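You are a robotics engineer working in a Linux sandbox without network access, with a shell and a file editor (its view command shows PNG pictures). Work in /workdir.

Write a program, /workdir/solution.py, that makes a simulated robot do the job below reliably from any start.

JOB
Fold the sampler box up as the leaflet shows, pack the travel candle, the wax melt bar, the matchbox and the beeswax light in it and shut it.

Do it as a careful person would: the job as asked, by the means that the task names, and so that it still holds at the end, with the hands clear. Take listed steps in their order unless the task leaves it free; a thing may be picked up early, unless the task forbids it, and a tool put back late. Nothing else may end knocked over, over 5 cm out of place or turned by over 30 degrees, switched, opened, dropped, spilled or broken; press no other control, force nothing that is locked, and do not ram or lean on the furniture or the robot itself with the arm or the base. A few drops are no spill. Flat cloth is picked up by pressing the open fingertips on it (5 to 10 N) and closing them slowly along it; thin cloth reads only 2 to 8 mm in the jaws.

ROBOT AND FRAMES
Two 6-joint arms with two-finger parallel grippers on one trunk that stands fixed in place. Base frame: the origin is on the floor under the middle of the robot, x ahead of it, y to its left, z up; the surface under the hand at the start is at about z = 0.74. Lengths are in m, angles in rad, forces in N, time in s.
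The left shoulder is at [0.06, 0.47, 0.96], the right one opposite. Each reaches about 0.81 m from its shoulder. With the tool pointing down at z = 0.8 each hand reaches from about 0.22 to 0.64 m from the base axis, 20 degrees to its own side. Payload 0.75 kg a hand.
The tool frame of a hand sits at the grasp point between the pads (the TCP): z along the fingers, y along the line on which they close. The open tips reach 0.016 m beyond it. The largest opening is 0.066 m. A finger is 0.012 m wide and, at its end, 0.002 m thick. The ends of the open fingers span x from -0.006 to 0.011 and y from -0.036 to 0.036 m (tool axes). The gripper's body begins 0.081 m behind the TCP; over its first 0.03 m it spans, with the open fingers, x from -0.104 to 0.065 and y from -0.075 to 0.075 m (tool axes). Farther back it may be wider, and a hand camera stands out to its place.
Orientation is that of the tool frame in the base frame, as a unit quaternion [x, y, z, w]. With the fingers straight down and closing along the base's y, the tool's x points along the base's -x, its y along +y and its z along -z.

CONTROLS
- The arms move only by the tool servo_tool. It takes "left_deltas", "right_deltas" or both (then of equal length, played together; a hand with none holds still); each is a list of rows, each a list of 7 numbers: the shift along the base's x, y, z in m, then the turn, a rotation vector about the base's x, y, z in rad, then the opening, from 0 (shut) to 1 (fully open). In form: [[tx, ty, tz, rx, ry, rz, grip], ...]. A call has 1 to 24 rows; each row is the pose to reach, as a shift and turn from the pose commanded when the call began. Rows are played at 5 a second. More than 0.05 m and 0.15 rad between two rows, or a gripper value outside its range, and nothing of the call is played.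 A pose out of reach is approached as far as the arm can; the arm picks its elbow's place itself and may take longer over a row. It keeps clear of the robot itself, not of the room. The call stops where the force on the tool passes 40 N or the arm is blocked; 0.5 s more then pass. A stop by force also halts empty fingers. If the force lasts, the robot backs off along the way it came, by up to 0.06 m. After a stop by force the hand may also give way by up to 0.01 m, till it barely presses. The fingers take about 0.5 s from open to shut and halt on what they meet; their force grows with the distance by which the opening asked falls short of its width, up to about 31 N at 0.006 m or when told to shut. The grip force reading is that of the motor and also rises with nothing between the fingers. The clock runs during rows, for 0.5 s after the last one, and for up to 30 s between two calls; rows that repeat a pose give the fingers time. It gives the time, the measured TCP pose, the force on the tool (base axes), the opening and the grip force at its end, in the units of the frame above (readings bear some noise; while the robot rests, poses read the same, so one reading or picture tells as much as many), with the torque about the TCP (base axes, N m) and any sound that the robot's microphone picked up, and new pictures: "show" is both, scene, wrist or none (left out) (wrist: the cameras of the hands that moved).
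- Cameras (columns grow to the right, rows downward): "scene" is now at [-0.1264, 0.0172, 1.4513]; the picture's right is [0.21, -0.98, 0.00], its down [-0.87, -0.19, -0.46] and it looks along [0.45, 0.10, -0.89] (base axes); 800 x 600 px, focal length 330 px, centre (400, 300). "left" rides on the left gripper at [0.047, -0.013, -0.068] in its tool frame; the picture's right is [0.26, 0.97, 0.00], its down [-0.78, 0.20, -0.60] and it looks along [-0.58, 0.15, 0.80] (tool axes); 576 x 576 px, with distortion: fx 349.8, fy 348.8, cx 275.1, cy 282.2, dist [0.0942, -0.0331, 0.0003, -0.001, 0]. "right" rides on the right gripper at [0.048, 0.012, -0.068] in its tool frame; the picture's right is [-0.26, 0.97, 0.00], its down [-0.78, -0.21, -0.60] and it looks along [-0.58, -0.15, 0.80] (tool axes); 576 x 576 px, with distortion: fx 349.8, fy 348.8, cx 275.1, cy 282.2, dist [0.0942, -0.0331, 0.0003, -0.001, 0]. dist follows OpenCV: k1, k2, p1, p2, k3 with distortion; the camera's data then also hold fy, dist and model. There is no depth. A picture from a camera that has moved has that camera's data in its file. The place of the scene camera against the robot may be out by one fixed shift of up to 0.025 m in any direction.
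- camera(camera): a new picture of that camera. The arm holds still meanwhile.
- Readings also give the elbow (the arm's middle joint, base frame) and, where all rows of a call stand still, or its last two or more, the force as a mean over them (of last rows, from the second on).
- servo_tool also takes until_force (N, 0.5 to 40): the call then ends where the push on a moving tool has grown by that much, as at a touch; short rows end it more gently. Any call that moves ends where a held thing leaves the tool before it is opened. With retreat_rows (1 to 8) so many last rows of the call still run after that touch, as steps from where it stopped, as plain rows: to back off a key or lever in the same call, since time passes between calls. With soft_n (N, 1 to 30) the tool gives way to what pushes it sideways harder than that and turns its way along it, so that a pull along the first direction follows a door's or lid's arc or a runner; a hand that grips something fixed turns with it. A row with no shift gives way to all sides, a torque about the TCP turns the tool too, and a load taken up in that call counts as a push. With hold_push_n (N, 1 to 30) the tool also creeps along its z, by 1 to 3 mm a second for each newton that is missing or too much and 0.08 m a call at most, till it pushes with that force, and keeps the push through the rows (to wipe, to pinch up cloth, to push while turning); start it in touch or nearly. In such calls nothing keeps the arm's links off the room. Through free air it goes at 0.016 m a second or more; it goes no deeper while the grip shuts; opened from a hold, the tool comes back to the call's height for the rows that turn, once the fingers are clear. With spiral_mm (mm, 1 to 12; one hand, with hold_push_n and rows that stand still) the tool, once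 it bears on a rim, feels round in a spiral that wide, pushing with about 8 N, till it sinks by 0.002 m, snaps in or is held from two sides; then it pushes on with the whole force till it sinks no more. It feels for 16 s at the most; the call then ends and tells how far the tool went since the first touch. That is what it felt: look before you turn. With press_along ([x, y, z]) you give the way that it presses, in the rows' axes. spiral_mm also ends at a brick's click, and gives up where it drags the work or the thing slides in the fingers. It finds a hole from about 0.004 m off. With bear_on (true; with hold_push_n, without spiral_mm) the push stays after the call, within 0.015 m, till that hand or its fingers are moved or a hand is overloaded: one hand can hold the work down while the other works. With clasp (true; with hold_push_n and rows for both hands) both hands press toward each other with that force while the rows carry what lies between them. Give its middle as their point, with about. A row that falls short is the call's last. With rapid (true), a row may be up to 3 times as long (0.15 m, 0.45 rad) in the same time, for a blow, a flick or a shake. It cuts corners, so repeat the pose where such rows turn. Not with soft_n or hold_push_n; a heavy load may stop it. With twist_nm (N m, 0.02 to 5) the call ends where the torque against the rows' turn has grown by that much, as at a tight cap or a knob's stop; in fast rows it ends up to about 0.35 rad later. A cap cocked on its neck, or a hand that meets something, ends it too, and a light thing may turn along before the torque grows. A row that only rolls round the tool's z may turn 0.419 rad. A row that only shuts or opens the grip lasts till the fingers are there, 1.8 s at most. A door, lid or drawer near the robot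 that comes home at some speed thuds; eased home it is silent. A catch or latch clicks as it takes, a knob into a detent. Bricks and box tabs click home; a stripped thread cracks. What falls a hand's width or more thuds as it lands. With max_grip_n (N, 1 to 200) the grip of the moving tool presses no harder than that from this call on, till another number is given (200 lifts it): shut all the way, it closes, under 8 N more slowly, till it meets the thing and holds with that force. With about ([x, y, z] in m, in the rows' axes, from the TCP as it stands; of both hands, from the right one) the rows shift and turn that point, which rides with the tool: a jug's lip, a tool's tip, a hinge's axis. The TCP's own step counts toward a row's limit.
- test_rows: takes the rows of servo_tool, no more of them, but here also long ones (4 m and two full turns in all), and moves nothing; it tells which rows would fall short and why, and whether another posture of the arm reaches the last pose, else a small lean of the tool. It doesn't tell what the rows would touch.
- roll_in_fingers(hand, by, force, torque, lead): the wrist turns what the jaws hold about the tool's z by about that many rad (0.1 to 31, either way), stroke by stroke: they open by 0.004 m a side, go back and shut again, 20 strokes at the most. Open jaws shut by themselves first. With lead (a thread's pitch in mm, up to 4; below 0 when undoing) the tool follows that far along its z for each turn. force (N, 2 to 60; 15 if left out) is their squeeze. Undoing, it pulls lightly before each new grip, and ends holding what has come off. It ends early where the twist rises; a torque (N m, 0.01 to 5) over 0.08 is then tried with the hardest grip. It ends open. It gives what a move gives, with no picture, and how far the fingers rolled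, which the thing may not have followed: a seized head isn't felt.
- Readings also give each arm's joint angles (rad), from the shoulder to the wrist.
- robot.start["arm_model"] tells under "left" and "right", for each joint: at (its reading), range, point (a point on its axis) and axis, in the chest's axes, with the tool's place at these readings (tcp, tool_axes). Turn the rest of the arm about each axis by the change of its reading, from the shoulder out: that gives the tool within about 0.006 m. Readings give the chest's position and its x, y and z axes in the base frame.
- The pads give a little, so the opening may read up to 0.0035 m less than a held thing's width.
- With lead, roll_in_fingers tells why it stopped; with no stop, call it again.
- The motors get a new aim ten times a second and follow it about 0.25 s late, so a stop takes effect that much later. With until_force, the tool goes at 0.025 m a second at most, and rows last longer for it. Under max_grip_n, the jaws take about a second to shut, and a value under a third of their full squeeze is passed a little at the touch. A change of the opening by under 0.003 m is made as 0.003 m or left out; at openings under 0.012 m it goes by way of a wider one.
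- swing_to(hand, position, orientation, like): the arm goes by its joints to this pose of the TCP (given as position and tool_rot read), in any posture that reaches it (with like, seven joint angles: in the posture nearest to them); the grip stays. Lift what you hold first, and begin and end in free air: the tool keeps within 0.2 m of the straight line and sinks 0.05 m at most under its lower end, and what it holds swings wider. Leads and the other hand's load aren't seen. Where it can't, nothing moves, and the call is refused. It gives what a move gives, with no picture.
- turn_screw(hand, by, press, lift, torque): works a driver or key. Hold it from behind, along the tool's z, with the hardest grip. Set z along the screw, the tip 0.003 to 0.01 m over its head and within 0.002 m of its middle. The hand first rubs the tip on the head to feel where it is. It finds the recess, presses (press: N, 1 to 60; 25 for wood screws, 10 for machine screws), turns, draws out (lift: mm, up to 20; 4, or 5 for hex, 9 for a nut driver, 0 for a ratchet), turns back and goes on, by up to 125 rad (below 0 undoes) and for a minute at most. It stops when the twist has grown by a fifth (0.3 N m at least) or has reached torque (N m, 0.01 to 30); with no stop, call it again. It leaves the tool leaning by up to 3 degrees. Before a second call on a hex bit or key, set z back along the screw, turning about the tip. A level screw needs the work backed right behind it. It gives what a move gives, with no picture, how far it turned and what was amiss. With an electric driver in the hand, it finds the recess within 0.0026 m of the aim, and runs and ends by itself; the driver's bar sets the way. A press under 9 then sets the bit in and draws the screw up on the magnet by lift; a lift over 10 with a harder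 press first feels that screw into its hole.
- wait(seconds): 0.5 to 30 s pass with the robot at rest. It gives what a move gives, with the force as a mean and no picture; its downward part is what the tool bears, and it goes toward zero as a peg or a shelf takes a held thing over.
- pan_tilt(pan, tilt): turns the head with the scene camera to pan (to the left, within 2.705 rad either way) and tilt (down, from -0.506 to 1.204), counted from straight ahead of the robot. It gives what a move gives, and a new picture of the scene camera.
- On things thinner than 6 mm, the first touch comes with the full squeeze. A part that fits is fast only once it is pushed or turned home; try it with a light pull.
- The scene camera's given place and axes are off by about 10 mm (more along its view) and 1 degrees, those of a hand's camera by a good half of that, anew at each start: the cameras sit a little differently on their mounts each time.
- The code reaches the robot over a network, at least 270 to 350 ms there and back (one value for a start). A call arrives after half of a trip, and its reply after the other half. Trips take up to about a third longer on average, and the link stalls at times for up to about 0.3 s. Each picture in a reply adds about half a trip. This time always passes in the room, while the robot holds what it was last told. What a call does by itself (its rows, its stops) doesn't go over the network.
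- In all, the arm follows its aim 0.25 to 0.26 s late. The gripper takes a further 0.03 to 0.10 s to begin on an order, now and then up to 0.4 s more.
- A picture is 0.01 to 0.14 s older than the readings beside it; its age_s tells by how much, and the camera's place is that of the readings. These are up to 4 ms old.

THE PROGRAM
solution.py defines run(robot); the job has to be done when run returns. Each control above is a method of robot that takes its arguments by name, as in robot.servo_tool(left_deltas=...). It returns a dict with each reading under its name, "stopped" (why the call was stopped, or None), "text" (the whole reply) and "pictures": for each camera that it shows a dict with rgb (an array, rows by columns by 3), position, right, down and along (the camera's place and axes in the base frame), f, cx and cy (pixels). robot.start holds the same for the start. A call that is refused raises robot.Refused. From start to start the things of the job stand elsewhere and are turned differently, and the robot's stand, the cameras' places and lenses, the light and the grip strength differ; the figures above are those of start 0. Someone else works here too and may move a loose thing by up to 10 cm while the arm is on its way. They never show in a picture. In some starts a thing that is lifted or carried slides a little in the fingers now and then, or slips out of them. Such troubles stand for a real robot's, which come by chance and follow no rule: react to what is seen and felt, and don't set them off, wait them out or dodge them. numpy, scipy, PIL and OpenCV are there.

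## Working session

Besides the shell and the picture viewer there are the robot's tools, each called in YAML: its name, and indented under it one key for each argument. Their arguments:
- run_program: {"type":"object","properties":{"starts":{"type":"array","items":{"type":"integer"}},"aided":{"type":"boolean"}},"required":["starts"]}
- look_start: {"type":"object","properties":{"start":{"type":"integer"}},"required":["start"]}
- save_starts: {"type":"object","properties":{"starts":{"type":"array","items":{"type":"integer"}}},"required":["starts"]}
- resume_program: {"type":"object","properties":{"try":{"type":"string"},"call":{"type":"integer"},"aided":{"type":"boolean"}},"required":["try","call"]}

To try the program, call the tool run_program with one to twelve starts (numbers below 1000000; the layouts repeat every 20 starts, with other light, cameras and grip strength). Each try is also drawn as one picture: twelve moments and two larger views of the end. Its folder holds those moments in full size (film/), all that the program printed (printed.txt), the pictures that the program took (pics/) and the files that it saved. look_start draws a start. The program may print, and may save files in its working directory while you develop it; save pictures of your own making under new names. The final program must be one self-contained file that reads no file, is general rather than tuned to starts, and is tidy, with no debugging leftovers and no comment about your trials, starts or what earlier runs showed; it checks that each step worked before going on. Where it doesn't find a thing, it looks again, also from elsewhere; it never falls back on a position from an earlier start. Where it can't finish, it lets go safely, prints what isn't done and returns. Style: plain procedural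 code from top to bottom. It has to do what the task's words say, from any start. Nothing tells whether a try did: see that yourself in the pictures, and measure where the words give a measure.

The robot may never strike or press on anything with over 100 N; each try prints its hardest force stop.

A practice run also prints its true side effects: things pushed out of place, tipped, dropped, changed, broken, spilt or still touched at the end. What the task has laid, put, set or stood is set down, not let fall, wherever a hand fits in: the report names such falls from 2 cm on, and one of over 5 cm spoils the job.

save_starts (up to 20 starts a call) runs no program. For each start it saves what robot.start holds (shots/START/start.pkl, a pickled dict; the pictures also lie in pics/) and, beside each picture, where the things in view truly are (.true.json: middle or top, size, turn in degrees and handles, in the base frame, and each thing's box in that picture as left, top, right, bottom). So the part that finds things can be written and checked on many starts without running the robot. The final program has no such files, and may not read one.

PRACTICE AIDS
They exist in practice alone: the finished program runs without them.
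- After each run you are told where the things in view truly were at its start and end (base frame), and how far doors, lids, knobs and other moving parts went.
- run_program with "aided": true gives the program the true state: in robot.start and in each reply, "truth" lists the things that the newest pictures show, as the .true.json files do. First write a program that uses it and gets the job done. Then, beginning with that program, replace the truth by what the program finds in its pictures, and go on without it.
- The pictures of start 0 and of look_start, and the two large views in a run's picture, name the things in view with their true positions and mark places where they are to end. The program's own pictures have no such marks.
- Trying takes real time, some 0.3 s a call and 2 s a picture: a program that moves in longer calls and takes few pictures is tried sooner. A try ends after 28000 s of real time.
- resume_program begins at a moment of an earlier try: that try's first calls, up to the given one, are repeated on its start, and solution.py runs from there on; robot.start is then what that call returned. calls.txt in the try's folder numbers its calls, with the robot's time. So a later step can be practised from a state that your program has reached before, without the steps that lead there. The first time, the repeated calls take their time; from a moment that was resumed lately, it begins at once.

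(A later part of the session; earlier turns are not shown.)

resume_program:
  try: "019_start2"
  call: 29
  aided: true

```text
start 2: the program ran to its end; ended at 139 s after 54 calls; force stops 0; side effects: none; picture: runs/020_start2/film.png
truly, at the start (base frame, m): sampler box middle [0.409, 0.002, 0.741], turned -174.0 degrees; travel candle middle [0.472, -0.392, 0.75], turned -117.0 degrees; sampler box inside top [0.409, 0.0, 0.743], turned -174.0 degrees; wax melt bar middle [0.298, -0.356, 0.749], turned -61.0 degrees; matchbox middle [0.671, -0.171, 0.748], turned 128.0 degrees; beeswax light middle [0.515, 0.232, 0.749], turned 166.0 degrees; sampler box right side middle [0.299, -0.009, 0.741], turned to 0.0 degrees (shut 90.0, open 0.0); sampler box front wall middle [0.398, 0.108, 0.741], turned to -0.0 degrees (shut 90.0, open 0.0); sampler box right front ear middle [0.288, 0.098, 0.741], turned to -0.0 degrees (shut 90.0, open 0.0); sampler box right lid wing middle [0.33, -0.218, 0.741], turned to 0.0 degrees (shut 90.0, open 0.0); sampler box wall top middle [0.396, 0.135, 0.741], turned to -0.0 degrees (shut 90.0, open 0.0); sampler box lid middle [0.43, -0.204, 0.741], turned to 0.0 degrees (shut 90.0, open 0.0); sampler box inner wall middle [0.393, 0.163, 0.741], turned to 0.0 degrees (shut 90.0, open 0.0); sampler box right back ear middle [0.31, -0.114, 0.741], turned to 0.0 degrees (shut 90.0, open 0.0); sampler box back wall middle [0.42, -0.104, 0.741], turned to -0.0 degrees (shut 90.0, open 0.0); sampler box lid flap middle [0.44, -0.3, 0.741], turned to 0.0 degrees (shut 90.0, open 0.0)
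truly, at the end (base frame, m): sampler box middle [0.402, 0.071, 0.741], turned -173.0 degrees; travel candle middle [0.472, -0.392, 0.75], turned -117.0 degrees; sampler box inside top [0.402, 0.069, 0.743], turned -173.0 degrees; wax melt bar middle [0.298, -0.356, 0.749], turned -61.0 degrees; matchbox middle [0.671, -0.171, 0.748], turned 128.0 degrees; beeswax light middle [0.525, 0.244, 0.749], turned 152.0 degrees; sampler box left front ear middle [0.5, 0.19, 0.742], turned to 0.2 degrees (shut 90.0, open 0.0); sampler box left side middle [0.512, 0.083, 0.742], turned to 0.2 degrees (shut 90.0, open 0.0); sampler box front wall middle [0.39, 0.176, 0.742], turned to 0.1 degrees (shut 90.0, open 0.0); sampler box lid middle [0.425, -0.135, 0.741], turned to 0.0 degrees (shut 90.0, open 0.0); sampler box wall top middle [0.386, 0.204, 0.742], turned to -0.0 degrees (shut 90.0, open 0.0); sampler box inner wall middle [0.383, 0.231, 0.742], turned to -0.0 degrees (shut 90.0, open 0.0); sampler box lid flap middle [0.436, -0.231, 0.742], turned to 0.4 degrees (shut 90.0, open 0.0); sampler box right lid wing middle [0.325, -0.15, 0.742], turned to 0.2 degrees (shut 90.0, open 0.0); sampler box left lid wing middle [0.526, -0.127, 0.742], turned to 0.4 degrees (shut 90.0, open 0.0); sampler box back wall middle [0.414, -0.035, 0.741], turned to -0.0 degrees (shut 90.0, open 0.0)
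truly, parts that move: sampler box right side turns from 90 (shut) to 0 (open) degrees: 0 at the start, 0 to 6.3 on the way, 6.3 at the end; sampler box front wall turns from 90 (shut) to 0 (open) degrees: -0 at the start, -0 to 0.2 on the way, 0.1 at the end; sampler box right front ear turns from 90 (shut) to 0 (open) degrees: -0 at the start, -0 to 0.1 on the way, 0.1 at the end; sampler box right lid wing turns from 90 (shut) to 0 (open) degrees: 0 at the start, 0 to 0.2 on the way, 0.2 at the end; sampler box wall top turns from 90 (shut) to 0 (open) degrees: -0 at the start, -0 to -0 on the way, -0 at the end; sampler box lid turns from 90 (shut) to 0 (open) degrees: 0 at the start, -0.1 to 0 on the way, 0 at the end; sampler box inner wall turns from 90 (shut) to 0 (open) degrees: 0 at the start, 0 to 0 on the way, -0 at the end; sampler box right back ear turns from 90 (shut) to 0 (open) degrees: 0 at the start, 0 to 0.1 on the way, 0.1 at the end
#33 look l 1.00 rot=(-0.2 -0.1 -0.0) d=(-0.8 -0.4 -0.1)  TRUE  box=(420 73 0) -178
#39 pinned l tip=(106.7 -26.0 2.7) miss=(-6.1 10.0 17.6) F=(-2 1 22) w=65.6  TRUE  box=(420 73 0) -178
#40 squeezed l tip=(107.6 -25.9 3.7) miss=(-3.0 10.2 16.7) F=(8 -8 20) w=54.7  TRUE side+=3 box=(419 72 0) -178
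#41 rolled 0.0613 l tip=(103.2 -25.8 14.9) miss=(1.4 14.1 17.0) F=(8 0 18) w=48.3  TRUE side+=6 box=(419 73 0) -178
#45 look l 0.99 rot=(0.0 0.0 0.1) d=(-5.3 2.0 0.3) side+=7[52, 52] TRUE side+=6 box=(426 71 0) -178
#47 look l 1.00 rot=(0.3 0.1 0.2) d=(0.7 1.3 -0.2)  TRUE  box=(426 71 0) -178
#53 pinned l tip=(-106.6 -26.3 3.4) miss=(-8.3 16.1 32.0) F=(8 -2 22) w=66.0  TRUE  box=(426 71 0) -178
#54 squeezed l tip=(-105.9 -29.9 5.4) miss=(-10.4 11.6 31.4) F=(-12 8 10) w=56.8  TRUE side-=4 box=(425 72 0) -178
#55 rolled 0.0613 l tip=(-101.3 -32.7 14.1) miss=(-13.7 4.9 26.5) F=(-9 4 8) w=48.6  TRUE  box=(423 73 0) -177
#59 look l 0.92 rot=(-0.3 -0.5 -1.7) d=(8.5 1.1 -0.2) side-=0[52, 52] TRUE  box=(419 71 1) -177
#65 pinned l tip=(-107.7 -29.1 3.6) miss=(-9.0 13.3 31.6) F=(-5 5 21) w=66.0  TRUE  box=(419 72 0) -177
#66 squeezed l tip=(-107.6 -31.1 5.3) miss=(-11.5 10.3 30.7) F=(-9 5 9) w=54.7  TRUE side-=4 box=(419 73 0) -176
#67 rolled 0.0613 l tip=(-102.0 -33.8 13.8) miss=(-13.8 4.3 25.6) F=(-10 4 8) w=48.6  TRUE  box=(416 73 0) -176
#71 look l 0.93 rot=(-0.0 -0.1 -1.3) d=(9.0 -1.3 -0.5) side-=0[52, 52] TRUE  box=(412 71 0) -175
#77 pinned l tip=(-107.1 -26.4 2.8) miss=(-8.3 15.9 30.1) F=(-2 6 25) w=64.6  TRUE  box=(412 71 0) -175
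#78 squeezed l tip=(-106.2 -32.7 4.1) miss=(-10.1 8.8 28.8) F=(-6 4 7) w=50.7  TRUE side-=2 box=(408 74 0) -174
#79 rolled 0.0613 l tip=(-99.6 -34.8 13.0) miss=(-11.0 3.7 24.2) F=(-9 4 6) w=47.6  TRUE  box=(406 73 0) -174
#83 look l 0.92 rot=(0.0 -0.0 -2.0) d=(13.9 -3.3 0.2) side-=0[52, 52] TRUE  box=(402 71 0) -173
== saved b at call 83 t=137.8
```

```bash
cd /workdir; ls; ls dev; wc -l dev/*.py; cat dev/core.py
```

```text
dev
pics
runs
shots
solution.py
start0
__pycache__
act.py
clear.py
common.py
core.py
dbg.py
ex.py
kin.py
last.sh
mont.py
mot.py
t1.py
t10.py
t11.py
t12.py
t13.py
t2.py
t3.py
t4.py
t5.py
t6.py
t7.py
t8.py
t9.py
vis.py
  125 dev/act.py
   71 dev/clear.py
   28 dev/common.py
  232 dev/core.py
   43 dev/dbg.py
   16 dev/ex.py
   25 dev/kin.py
   21 dev/mont.py
   61 dev/mot.py
   18 dev/t1.py
   18 dev/t10.py
   10 dev/t11.py
   21 dev/t12.py
   15 dev/t13.py
   18 dev/t2.py
   68 dev/t3.py
   21 dev/t4.py
   24 dev/t5.py
   31 dev/t6.py
   20 dev/t7.py
   56 dev/t8.py
   13 dev/t9.py
  355 dev/vis.py
 1310 total
import numpy as np
import cv2
from scipy.ndimage import map_coordinates
from scipy.optimize import least_squares
from scipy.spatial.transform import Rotation

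HANDS = ("left", "right")
TABLE = 0.74
OPENING = 0.0659
DOWN = np.diag([-1.0, 1.0, -1.0])
UP = np.array([0.0, 0.0, 1.0])
JOINTS = [0, 1, 3, 4, 5, 6]
STIFFNESS = np.array([80.0, 220.0, 220.0, 15.0, 80.0, 12.0])
S = {}


class Failed(Exception):
    """A step could not be done."""


# ---------------------------------------------------------------- geometry

def unit(v):
    v = np.asarray(v, float)
    return v / np.linalg.norm(v, axis=-1, keepdims=True)


def rot(vector):
    return cv2.Rodrigues(np.asarray(vector, float))[0]


def rotvec(R):
    return Rotation.from_matrix(R).as_rotvec()


def turn(axis, degrees):
    return rot(unit(axis) * np.radians(degrees))


def tool(along, x_hint):
    """Tool orientation with the fingers pointing along a direction."""
    z = unit(along)
    x = unit(np.asarray(x_hint, float) - z * (z @ x_hint))
    return np.c_[x, np.cross(z, x), z]


# ---------------------------------------------------------------- arms

def forward(hand, q):
    """Tool position and axes, joint points and joint axes for six joint angles."""
    m = S["arm"][hand]
    R, t, points, axes = np.eye(3), np.zeros(3), [], []
    for point, axis, angle in zip(m["point"], m["axis"], q - m["at"]):
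        points.append(R @ point + t)
        axes.append(R @ axis)
        step = rot(axis * angle)
        t = t + R @ (point - step @ point)
        R = R @ step
    return R @ m["tcp"] + t, R @ m["axes"], np.array(points), np.array(axes)


def inverse(hand, q, p, R):
    """Joint angles near q for a tool pose, and how far they fall short."""
    low, high = S["arm"][hand]["range"].T
    for _ in range(40):
        p1, R1, points, axes = forward(hand, q)
        error = np.r_[p - p1, 0.2 * cv2.Rodrigues(R @ R1.T)[0].ravel()]
        if np.linalg.norm(error) < 5e-5:
            break
        jac = np.vstack([np.cross(axes, p1 - points).T, 0.2 * axes.T])
        step = jac.T @ np.linalg.solve(jac @ jac.T + 1e-5 * np.eye(6), error)
        q = np.clip(q + step * min(1.0, 0.25 / (np.abs(step).max() + 1e-12)), low, high)
    return q, np.linalg.norm(error)


def joint_lead(hand, q, side):
    """How far each joint's command has to lead it against friction and sag."""
    p, _, points, axes = forward(hand, q)
    lever = 0.4 * (points[1] + points[2]) + 0.35 * (points[2] + points[4]) + 0.45 * (points[4] + p) - 2.4 * points[1]
    load = 9.81 * axes[1] @ np.cross(UP, lever)
    lead = side * np.array([0.003, 0.0085 + 0.0016 * abs(load), 0.009, 0.0032, 0.0055, 0.0033]) * S["friction"][hand]
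    lead[1] -= 0.0034 * load
    return lead


def joints(hand):
    """Measured joint angles, refined by the finer pose reading."""
    q = np.array(S["reply"][hand + "_joint angles"])[JOINTS]
    R = Rotation.from_quat(S["reply"][hand + "_tool_rot"]).as_matrix()
    return inverse(hand, q, np.array(S["reply"][hand + "_position"]), R)[0]


def true_pose(hand, q):
    p, R = forward(hand, q)[:2]
    return p + S["shift"][hand], S["twist"][hand] @ R


def pose(hand):
    """Where the tool is."""
    return true_pose(hand, joints(hand))


def goal(hand):
    """Where the tool was last sent."""
    return true_pose(hand, S["goal"][hand])


def solve(hand, q, p, R):
    return inverse(hand, q, p - S["shift"][hand], S["twist"][hand].T @ R)


def pushing(hand, where, force):
    """Where to send the tool so that, held up at a pose, it pushes with a force."""
    q = solve(hand, S["goal"][hand], *where)[0]
    p, _, points, axes = forward(hand, q)
    return true_pose(hand, q + np.cross(axes, p - points) @ force / STIFFNESS)


def call(name, **arguments):
    S["reply"] = {**S["reply"], **getattr(S["robot"], name)(**arguments)}
    S["calls"] += 1
    return S["reply"]


def begin(robot):
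    start = robot.start
    S.update(robot=robot, reply=start, calls=0, arm={}, shift={}, twist={}, goal={}, command={}, side={},
             grip={}, mount={}, given={}, friction={})
    chest = np.array(start["chest position"])
    for hand in HANDS:
        m = start["arm_model"][hand]
        S["arm"][hand] = dict(point=np.array(m["point"])[JOINTS] + chest, axis=unit(np.array(m["axis"])[JOINTS]),
                              at=np.array(m["at"])[JOINTS], range=np.array(m["range"])[JOINTS] + [0.04, -0.04],
                              tcp=np.array(m["tcp"]) + chest, axes=Rotation.from_matrix(np.array(m["tool_axes"]).T).as_matrix())
        S["shift"][hand], S["twist"][hand], S["friction"][hand] = np.zeros(3), np.eye(3), 1.0
        S["grip"][hand] = min(1.0, start[hand + "_width"] / OPENING)
        anchor(hand, np.zeros(6))
        picture, (p, R) = start["pictures"][hand], pose(hand)
        S["given"][hand] = ((picture["position"] - p) @ R, R.T @ camera_axes(picture))


def camera_axes(picture):
    return Rotation.from_matrix(np.c_[picture["right"], picture["down"], picture["along"]]).as_matrix()


def anchor(hand, side):
    """Take the measured posture as the one that the present command stands for."""
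    S["side"][hand] = side
    S["goal"][hand] = q = joints(hand)
    S["command"][hand] = q + joint_lead(hand, q, side)


def between(a, b, step=0.03):
    """Poses on the straight way from a to b, without a."""
    shift, vector = b[0] - a[0], rotvec(b[1] @ a[1].T)
    n = int(max(np.linalg.norm(shift) / step, np.linalg.norm(vector) / min(0.12, 8 * step))) + 1
    return [(a[0] + shift * k / n, rot(vector * k / n) @ a[1]) for k in range(1, n + 1)]


def plan(hand, path):
    """Commands for a path, each joint led by its friction in the way that it is about to go."""
    q, side, grip = S["goal"][hand], S["side"][hand], S["grip"][hand]
    held, command, steps = q, S["command"][hand], []
    for index, point in enumerate(path):
        target, short = solve(hand, q, point[0], point[1])
        if short > 0.002:
            raise Failed(f"the {hand} hand cannot reach {np.round(point[0], 3)}")
        moving = (np.abs(target - held) > 0.0012) | ((target - held) * side > 0)
        new_side = np.where(moving, np.sign(target - held), side)
        held = np.where(moving, target, held)
        stops = [(q, grip)] if index == 0 and np.any(new_side != side) else []
        grip = point[2] if len(point) > 2 else grip
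        for stop, opening in stops + [(target, grip)]:
            aim = stop + joint_lead(hand, stop, new_side)
            (p0, R0), (p1, R1) = forward(hand, command)[:2], forward(hand, aim)[:2]
            n = int(max(np.linalg.norm(p1 - p0) / 0.046, np.linalg.norm(rotvec(R1 @ R0.T)) / 0.138,
                        np.abs(aim - command).max() / 0.25)) + 1
            steps += [(command + (aim - command) * k / n, q + (stop - q) * k / n, new_side, opening) for k in range(1, n + 1)]
            command, q = aim, stop
        side = new_side
    return steps


def drive(paths, touch=False, show=None, **options):
    """Play a path for one hand or both; with touch the arm may be left pressing on something."""
    plans = {hand: plan(hand, path) for hand, path in paths.items()}
    total = max(len(steps) for steps in plans.values()) + (1 if show else 0)
    for first in range(0, total, 24):
        arguments = dict(options, **({"show": show} if show and first + 24 >= total else {}))
        for hand, steps in plans.items():
            p0, R0 = forward(hand, S["command"][hand])[:2]
            rows = arguments[hand + "_deltas"] = []
            for k in range(first, min(total, first + 24)):
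                S["command"][hand], S["goal"][hand], S["side"][hand], S["grip"][hand] = steps[min(k, len(steps) - 1)]
                p, R = forward(hand, S["command"][hand])[:2]
                rows.append([float(v) for v in (*(p - p0), *rotvec(R @ R0.T), S["grip"][hand])])
        if call("servo_tool", **arguments)["stopped"]:
            print("stopped:", S["reply"]["stopped"])
            for hand in plans:
                anchor(hand, np.zeros(6))
            return False
    S["miss"] = {hand: pose(hand)[0] - goal(hand)[0] for hand in plans}
    if not touch:
        for hand in plans:
            anchor(hand, S["side"][hand])
    return True


def move(hand, p, R=None, grip=None, step=0.03, **options):
    """Straight move of the tool."""
    start = goal(hand)
    path = between(start, (np.asarray(p, float), start[1] if R is None else R), step)
    if grip is not None:
        path = [point + (grip,) for point in path]
    return drive({hand: path}, **options)


def shift(hand, by, **options):
    return move(hand, goal(hand)[0] + by, **options)


def place(hand, p, R=None, within=0.001, **options):
    """Move through free air and correct what the arm missed."""
    R = goal(hand)[1] if R is None else R
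    for _ in range(4):
        move(hand, p, R, **options)
        if np.linalg.norm(pose(hand)[0] - p) < within:
            break


def set_grip(hand, opening, rows=3, **options):
    return drive({hand: [goal(hand) + (opening,)] * rows}, touch=True, **options)
```

```bash
cd /workdir; cat dev/vis.py
```

```text
from core import *

# ---------------------------------------------------------------- cameras

def project(view, points):
    """Pixels of points, for a view with its position p and axes R."""
    local = (np.asarray(points, float) - view["p"]) @ view["R"]
    depth = np.maximum(local[..., 2], 1e-3)
    x, y = local[..., 0] / depth, local[..., 1] / depth
    k1, k2, p1, p2, k3 = view["dist"]
    r2 = np.minimum(x * x + y * y, 1.8)
    gain = 1 + r2 * (k1 + r2 * (k2 + r2 * k3))
    x, y = x * gain + 2 * p1 * x * y + p2 * (r2 + 2 * x * x), y * gain + p1 * (r2 + 2 * y * y) + 2 * p2 * x * y
    return np.stack([x, y], -1) * view["focal"] + view["centre"]


def make_view(picture):
    rgb = cv2.GaussianBlur(picture["rgb"].astype(np.float32), (0, 0), 0.7)
    soft = cv2.GaussianBlur(rgb, (0, 0), 0.7)
    return dict(rgb=picture["rgb"], light=np.log(rgb.mean(2) + 12), grey=rgb.mean(2),
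                warm=(soft[..., 0] - soft[..., 2]) / (soft[..., 0] + soft[..., 2] + 16),
                p=np.array(picture["position"], float), R=camera_axes(picture),
                focal=np.array([picture["f"], picture.get("fy", picture["f"])]), centre=np.array([picture["cx"], picture["cy"]]),
                dist=np.array(picture.get("dist", np.zeros(5)), float))


def sample(image, pixels, outside=0.0):
    return map_coordinates(image, [pixels[..., 1], pixels[..., 0]], order=1, cval=outside)


def normals(view, points, along, outward):
    """Pixels of edge points and the edges' outward normals in the picture."""
    pixels = project(view, points)
    tangent = project(view, points + 5e-4 * along) - pixels
    normal = unit(np.c_[tangent[:, 1], -tangent[:, 0]] + 1e-9)
    away = project(view, points + 5e-4 * outward) - pixels
    return pixels, normal * np.where((normal * away).sum(1) < 0, -1.0, 1.0)[:, None]


def peak(score, offsets, reach):
    """Offset and height of each row's best peak, nearer ones preferred."""
    rows = np.arange(len(score))
    best = np.clip((score * np.exp(-(offsets / (1.3 * reach)) ** 2)).argmax(1), 2, len(offsets) - 3)
    height = score[rows, best]
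    weight = np.stack([np.maximum(score[rows, best + k] - 0.5 * height, 0) for k in range(-2, 3)], 1) + 1e-9
    return offsets[best] + 0.5 * (weight @ np.arange(-2, 3)) / weight.sum(1), height


def finger_outline(width):
    """Points, directions and outward hints along the silhouette of both fingertips, in tool axes."""
    rows = []
    for sign in (1, -1):
        y = width * 500
        for a, b, n in (([7.9, y + 2.1, 16], [13.2, y + 11.95, -9], 14), ([7.9, y, 16], [-2, y, 16], 7),
                        ([-2, y, 16], [-10.3, y + 2.1, -9], 14)):
            a, b = np.array(a) * [1, sign, 1], np.array(b) * [1, sign, 1]
            for point in np.linspace(a, b, n + 2)[1:-1]:
                rows.append(np.r_[point / 1000, unit(b - a), unit(point - [3, sign * (y + 3), 4])])
    rows = np.array(rows)
    return rows[:, :3], rows[:, 3:6], rows[:, 6:]


def fit_mount(view, width):
    """The camera's place on the hand, from the fingertips in its picture (view in tool axes)."""
    points, along, outward = finger_outline(width)

    def moved(x):
        return dict(view, p=view["p"] + x[3:], R=rot(x[:3]) @ view["R"])

    def contrast(pixels, normal, gap):
        inner, outer = sample(view["light"], pixels - gap * normal), sample(view["light"], pixels + gap * normal)
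        return np.clip(outer - inner, -0.2, 0.6) * (inner < np.log(110))

    grid = np.stack(np.meshgrid(*[np.arange(-0.018, 0.0181, 0.0012)] * 3), -1).reshape(-1, 3)
    pixels, normal = normals(view, points, along, outward)
    votes = contrast(project(view, points[None, ::2] - grid[:, None]), normal[::2], 4).sum(1)
    x = np.r_[0, 0, 0, grid[votes.argmax()]]
    for reach in (6, 4, 3, 2):
        pixels, normal = normals(moved(x), points, along, outward)
        offsets = np.arange(-reach - 1, reach + 1.1, 0.5)
        line = pixels[:, None] + normal[:, None] * offsets[:, None]
        offset, height = peak(sample(view["grey"], line + normal[:, None]) - sample(view["grey"], line - normal[:, None]), offsets, reach)
        found, good = pixels + normal * offset[:, None], height > 8
        result = least_squares(lambda x: np.r_[((project(moved(x), points) - found) * normal).sum(1)[good], x[:3] / 0.015],
                               x, loss="soft_l1", f_scale=0.5, x_scale=0.01)
        x = result.x
    agree = (np.abs(result.fun[:-3]) < 0.7).sum() / len(points)
    return (moved(x)["p"], moved(x)["R"]), agree


def block(near, far):
    """Points along the edges of a block between two rectangles, each given as x from, x to, y from, y to and z in mm."""
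    ends = [[(x0, y0, z), (x1, y0, z), (x1, y1, z), (x0, y1, z)] for x0, x1, y0, y1, z in (near, far)]
    return np.linspace(*np.array(ends) / 1000, 10).reshape(-1, 3)


FINGER = [block((-2, 7.9, 0, 2.1, 16), (-26, 22, 5, 28, -50)), block((-24, 24, 4, 25, -44), (-30, 30, 4, 25, -56)),
          block((-30, 30, 4, 25, -56), (-22, 22, 3, 24, -81))]
PALM = [block((-26, 26, -76, 76, -81), (-26, 26, -76, 76, -108)), block((-48, 28, -28, 28, -92), (-48, 28, -28, 28, -200)),
        block((26, 65, -24, 24, -76), (26, 65, -24, 24, -102)), block((-130, -48, -22, 22, -100), (-130, -48, -22, 22, -148))]


def arm_parts(hand, fingers_only=False):
    """Convex pieces that cover an arm, as points in the base frame."""
    q, half = joints(hand), S["reply"][hand + "_width"] / 2
    p, R = true_pose(hand, q)
    parts = [(points + [0, half, 0]) * [1, s, 1] for points in FINGER for s in (1, -1)]
    parts = [p + points @ R.T for points in parts + ([] if fingers_only else PALM)]
    shoulder, elbow, wrist = forward(hand, q)[2][[1, 2, 4]]
    cube = block((-40, 40, -40, 40, -40), (-40, 40, -40, 40, 40))
    return parts + ([] if fingers_only else [np.vstack([cube + a, cube + b]) for a, b in ((shoulder, elbow), (elbow, wrist))])


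def hand_view(hand, fresh=True):
    """A picture of a hand's camera, placed by the calibrated mount and pose."""
    if fresh:
        call("camera", camera=hand)
    view = make_view(S["reply"]["pictures"][hand])
    given_p, given_R = S["given"][hand]
    if hand not in S["mount"]:
        mount, agree = fit_mount(dict(view, p=given_p, R=given_R), S["reply"][hand + "_width"])
        if agree < 0.8:
            raise Failed(f"the {hand} camera does not show the fingertips clearly")
        S["mount"][hand] = mount
    R = view["R"] @ given_R.T
    p, R = view["p"] - R @ given_p + S["shift"][hand], S["twist"][hand] @ R
    view.update(p=p + R @ S["mount"][hand][0], R=R @ S["mount"][hand][1], tcp=p)
    return view


# ---------------------------------------------------------------- the box

# The box frame lies on the table under the middle of the bottom: y points to the lid, z up.
CARD = 0.0028
SIDE_X, WALL_Y, EAR_Y, WALL_TOP, LID_Y, FLAP_Y, WING_X = 0.0864, 0.0815, 0.0782, 0.1308, 0.1306, 0.2835, 0.0821
SIDE_HEIGHT, WALL_WIDTH = 0.0496, 0.0068


def make_panels():
    """Each panel's parent, hinge point, hinge axis and outline in the flat blank (parents first)."""
    def mirrored(half):
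        return half + [(-x, y) for x, y in half[::-1]]

    panels = {
        "bottom": (None, (0, 0), (1, 0), mirrored([(86.4, -81.5), (86.4, 81.5)])),
        "front": ("bottom", (0, -81.5), (-1, 0), mirrored([(88.2, -130.8), (88.2, -85.5), (86.4, -81.5)])),
        "top": ("front", (0, -130.8), (-1, 0), mirrored([(86, -137.6), (88.2, -130.8)])),
        "inner": ("top", (0, -137.6), (-1, 0), mirrored([(30.1, -185.8), (32.1, -188.8), (63.3, -188.8), (65.3, -185.8),
                                                       (81.2, -185.8), (84.2, -137.6)])),
        "back": ("bottom", (0, 81.5), (1, 0), mirrored([(86.7, 81.5), (86.7, 130.6)])),
        "lid": ("back", (0, 130.6), (1, 0), mirrored([(82.1, 130.6), (82.1, 283.5)])),
        "flap": ("lid", (0, 283.5), (1, 0), mirrored([(77.8, 283.5), (65.7, 324.9)])),
    }
    for s in (1, -1):
        for name, parent, point, axis, outline in (
                ("side", "bottom", (86.4, 0), (0, -s), [(86.4, -78.2), (136, -78.2), (136, 78.2), (86.4, 78.2)]),
                ("front ear", ("side", s), (0, -78.2), (-1, 0), [(90.1, -139.4), (123.9, -139.4), (134.1, -119.4), (134.1, -78.2), (90.1, -78.2)]),
                ("back ear", ("side", s), (0, 78.2), (1, 0), [(90.1, 78.2), (134.1, 78.2), (134.1, 114.6), (124, 134.5), (90.1, 134.5)]),
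                ("wing", "lid", (82.1, 0), (0, -s), [(82.1, 136), (90, 138.2), (96, 141.9), (106.8, 152.7), (115.8, 166.9), (123.3, 182.2),
                                                     (123.3, 261.3), (82.1, 277.8)])):
            panels[name, s] = (parent, (s * point[0], point[1]), axis, [(s * x, y) for x, y in outline][::s])
    return {name: dict(parent=parent, point=np.r_[np.array(point) / 1000, CARD / 2], axis=np.r_[axis, 0.0], outline=np.array(outline) / 1000)
            for name, (parent, point, axis, outline) in panels.items()}


PANELS = make_panels()
NAMES = list(PANELS)


def make_edges():
    """Points along all panel edges: panel, the panel whose hinge the edge is (or -1), place, direction."""
    slots = [np.array([(s * 29.3, -78.2), (s * 29.3, -73.6), (s * 66.1, -73.6), (s * 66.1, -78.2)][::s]) / 1000 for s in (1, -1)]
    rows = []
    for index, name in enumerate(NAMES):
        hinges = [k for k, other in enumerate(NAMES) if k and (other == name or PANELS[other]["parent"] == name)]
        for outline in [PANELS[name]["outline"]] + (slots if name == "bottom" else []):
            for a, b in zip(outline, np.roll(outline, -1, 0)):
                n = max(1, int(np.linalg.norm(b - a) / 0.003))
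                for k in range(n):
                    point = a + (b - a) * (k + 0.5) / n
                    on = [h for h in hinges if abs(np.cross(PANELS[NAMES[h]]["axis"], np.r_[point, 0] - PANELS[NAMES[h]]["point"])[2]) < 2e-4]
                    rows.append((index, on[0] if on else -1, *point, CARD / 2, *unit(b - a), 0))
    rows = np.array(rows)
    return rows[:, 0].astype(int), rows[:, 1].astype(int), rows[:, 2:5], rows[:, 5:8]


EDGES = make_edges()


def box_frame():
    x, y, yaw = S["box"]
    return np.array([x, y, TABLE]), rot([0, 0, yaw])


def fold(angles):
    """Rotation and shift of every panel from the flat blank into the base frame."""
    origin, axes = box_frame()
    frames = {None: (axes, origin)}
    for name, panel in PANELS.items():
        R, t = frames[panel["parent"]]
        step = rot(panel["axis"] * np.radians(angles.get(name, 0.0)))
        frames[name] = (R @ step, t + R @ (panel["point"] - step @ panel["point"]))
    return np.array([frames[name][0] for name in NAMES]), np.array([frames[name][1] for name in NAMES])


def hidden(eye, points, own, frames):
    """Which points lie behind another panel."""
    covered = np.zeros(len(points), bool)
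    for index, name in enumerate(NAMES):
        a, b = (eye - frames[1][index]) @ frames[0][index], (points - frames[1][index]) @ frames[0][index]
        face = CARD if a[2] > CARD / 2 else 0.0
        k = (face - a[2]) / (b[:, 2] - a[2] + 1e-12)
        hit = a[:2] + k[:, None] * (b[:, :2] - a[:2])
        outline = cv2.convexHull(PANELS[name]["outline"].astype(np.float32))[:, 0]
        sides = unit(np.roll(outline, -1, 0) - outline)
        depth = (sides[:, 0] * (hit[:, 1:] - outline[:, 1]) - sides[:, 1] * (hit[:, :1] - outline[:, 0])).min(1)
        covered |= (own != index) & (k > 0) & (np.abs(b[:, 2] - face) > 0.001) & (k < 1) & (depth > -0.001)
    return covered


def visible_edges(view, angles):
    """The edges that a view should show: panel, place on the flat blank, pixel, normal, and whether a dark cut face lies beside."""
    panel, hinge, flat, along = EDGES
    frames = fold(angles)
    R, t = frames[0][panel], frames[1][panel]
    outward = np.cross(along, UP)
    sight = np.einsum("nij,ni->nj", R, view["p"] - t) - flat
    face = np.sign(sight[:, 2])
    bend = np.where(hinge < 0, 0.0, np.array([angles.get(name, 0.0) for name in NAMES])[hinge])
    inset = np.where(face > 0, np.tan(np.radians(np.clip(bend, 0, 110)) / 2), 0) * CARD / 2
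    flat = flat + UP * (face * CARD / 2)[:, None] - outward * inset[:, None]
    points = np.einsum("nij,nj->ni", R, flat) + t
    pixels, normal = normals(view, points, np.einsum("nij,nj->ni", R, along), np.einsum("nij,nj->ni", R, outward))
    distance = np.linalg.norm(sight, axis=1)
    cut = (hinge < 0) & ((sight * outward).sum(1) / distance ** 2 * CARD * view["focal"][0] > 0.8)
    size = np.array(view["grey"].shape[::-1])
    keep = ((hinge < 0) | (bend > 25)) & (np.abs(sight[:, 2]) > 0.1 * distance) & np.all((pixels > 4) & (pixels < size - 5), 1)
    keep &= ((points - view["p"]) @ view["R"][:, 2] > 0.02) & ~hidden(view["p"], points, panel, frames)
    return panel[keep], flat[keep], pixels[keep], normal[keep], cut[keep], hinge[keep] >= 0


def edge_score(view, pixels, normal, cut, gap=1.0):
    """How much the picture looks like the end of a card face at these pixels."""
    inner, outer = pixels - gap * normal, pixels + gap * normal
    step = sample(view["light"], inner, 4.5) - sample(view["light"], outer, 4.5)
    warm = sample(view["warm"], pixels - (gap + 1) * normal)
    score = np.where(cut, step, np.abs(step)) + 3 * np.maximum(warm - sample(view["warm"], outer + normal), 0)
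    return score * (warm > view["card"]) * (sample(view["arm"], outer, 1.0) < 0.5)


def mark_arms(view, own=None):
    """Note where the robot covers the picture, and how warm the card's colour is at least."""
    mask = np.zeros(view["grey"].shape, np.uint8)
    for hand in HANDS:
        for points in arm_parts(hand, hand == own):
            depth = (points - view["p"]) @ view["R"][:, 2]
            if (depth > 0.006).sum() > 2:
                outline = cv2.convexHull(np.clip(project(view, points[depth > 0.006]), -9000, 9000).astype(np.int32))
                cv2.fillConvexPoly(mask, outline, 1)
                margin = 4 if hand == own else 3 + 0.008 * view["focal"][0] / max(depth.mean(), 0.08)
                cv2.polylines(mask, [outline], True, 1, int(2 * margin))
    view["arm"] = mask.astype(np.float32)
    warm = view["warm"][(mask == 0) & (view["grey"] > 50)]
    view["card"] = 0.35 * np.percentile(warm, 90) + 0.65 * min(0.03, np.percentile(warm, 10)) if len(warm) else 0.1


def corrected(view, x):
    """A view turned about its tool and shifted."""
    pivot, R = view.get("tcp", view["p"]), rot(x[:3])
    return dict(view, p=pivot + x[3:6] + R @ (view["p"] - pivot), R=R @ view["R"])


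def fit_box(view, known, free, start, slack, reaches, ignore=()):
    """Fit the view's pose and some hinge angles to the card's edges.

    Returns the correction of the view (turn about the tool, shift), the angles and the share of edges found."""
    prior = np.r_[0.01, 0.01, 0.01 + 3 * slack[1], slack[1], slack[1], slack[0], [10.0] * len(free)]

    def unpack(x):
        return corrected(view, x), {**known, **{name: known.get(name, 0.0) + change for name, change in zip(free, x[6:])}}

    x = np.r_[start[:6], np.zeros(len(free))]
    for reach in reaches:
        panel, flat, pixels, normal, cut, crease = visible_edges(*unpack(x))
        if len(panel) < 12:
            return x, dict(known), 0.0, {}
        offsets = np.arange(-reach - 1, reach + 1.1, 0.5)
        score = edge_score(view, pixels[:, None] + normal[:, None] * offsets[:, None], normal[:, None], cut[:, None])
        offset, height = peak(score, offsets, reach)
        found = pixels + normal * offset[:, None]
        weight = np.clip((height - 0.05) / 0.15, 0, 1) * np.where(crease, 0.4, 1.0) * ~np.isin(panel, ignore)

        def misfit(x):
            moved, angles = unpack(x)
            R, t = fold(angles)
            return ((project(moved, np.einsum("nij,nj->ni", R[panel], flat) + t[panel]) - found) * normal).sum(1)

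        for _ in range(4):
            error = misfit(x)
            jac = np.stack([(misfit(x + d) - error) / 0.01 for d in np.diag(prior) * 0.01], 1)
            w = weight / (1 + (error / (0.3 * reach)) ** 2) / (0.6 * reach) ** 2
            x = x - prior * np.linalg.solve(jac.T @ (jac * w[:, None]) + np.eye(len(x)), jac.T @ (w * error) + x / prior)
    clear = (sample(view["arm"], pixels) < 0.5) & ~crease & ~np.isin(panel, ignore)
    hit = clear & (weight > 0) & (np.abs(misfit(x)) < 1.2)
    seen = {name: (int(hit[panel == k].sum()), int(clear[panel == k].sum())) for k, name in enumerate(NAMES)}
    view["fit"] = (pixels, hit, clear)
    return x, unpack(x)[1], hit.sum() / max(clear.sum(), 20), seen


def family(names):
    """Indices of these panels and of all that hang on them."""
    found = []
    for index, name in enumerate(NAMES):
        if name in names or (index and NAMES.index(PANELS[name]["parent"]) in found):
            found.append(index)
    return found


def scan_angle(view, angles, name, low, high):
    """The angle of one hinge that explains the picture best."""
    members, tried, votes = family([name]), np.arange(low, high + 0.1, 2.0), []
    for angle in tried:
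        panel, _, pixels, normal, cut, crease = visible_edges(view, {**angles, name: angle})
        use = np.isin(panel, members) & ~crease & (sample(view["arm"], pixels) < 0.5)
        line = pixels[use, None] + normal[use, None] * np.arange(-2.0, 2.1)[:, None]
        score = edge_score(view, line, normal[use, None], cut[use, None]).max(1, initial=0)
        votes.append((np.clip((score - 0.05) / 0.15, 0, 1) - 0.35).sum())
    return tried[np.argmax(votes)]


def look(hand, unknown=None, free=(), fresh=True, first=False):
    """Look at the box with a hand's camera and correct the box's place, its angles and the hand's pose.

    Unknown gives the range to search for hinges that may stand anywhere; free names those that are roughly known."""
    view, unknown = hand_view(hand, fresh), unknown or {}
    mark_arms(view, hand)
    slack, reaches = ((0.015, 0.015), (30, 22, 15, 10, 6, 4, 3, 2)) if first else ((0.004, 0.01), (24, 16, 10, 6, 4, 3, 2))
    x, angles, share, seen = fit_box(view, S["angles"], (), np.zeros(6), slack, reaches, family(unknown))
    for name, (low, high) in unknown.items():
        angles[name] = scan_angle(corrected(view, x), angles, name, low, high)
    free = list(unknown) + list(free)
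    if free:
        x, angles, share, seen = fit_box(view, angles, free, x, slack, (8, 5, 3, 2))
    S["debug"](hand, view, x, angles, share, seen, free)
    if share < 0.4:
        return None
    S["angles"] = angles
    twist, move_by = x[:3].copy(), x[3:6].copy()
    if not first:
        centre = S["box"][:2] - view["tcp"][:2] - move_by[:2]
        S["box"] = np.r_[view["tcp"][:2] + rot([0, 0, -twist[2]])[:2, :2] @ centre, S["box"][2] - twist[2]]
        twist[2], move_by[:2] = 0, 0
    S["shift"][hand] = S["shift"][hand] + move_by
    S["twist"][hand] = rot(twist) @ S["twist"][hand]
    return seen
```

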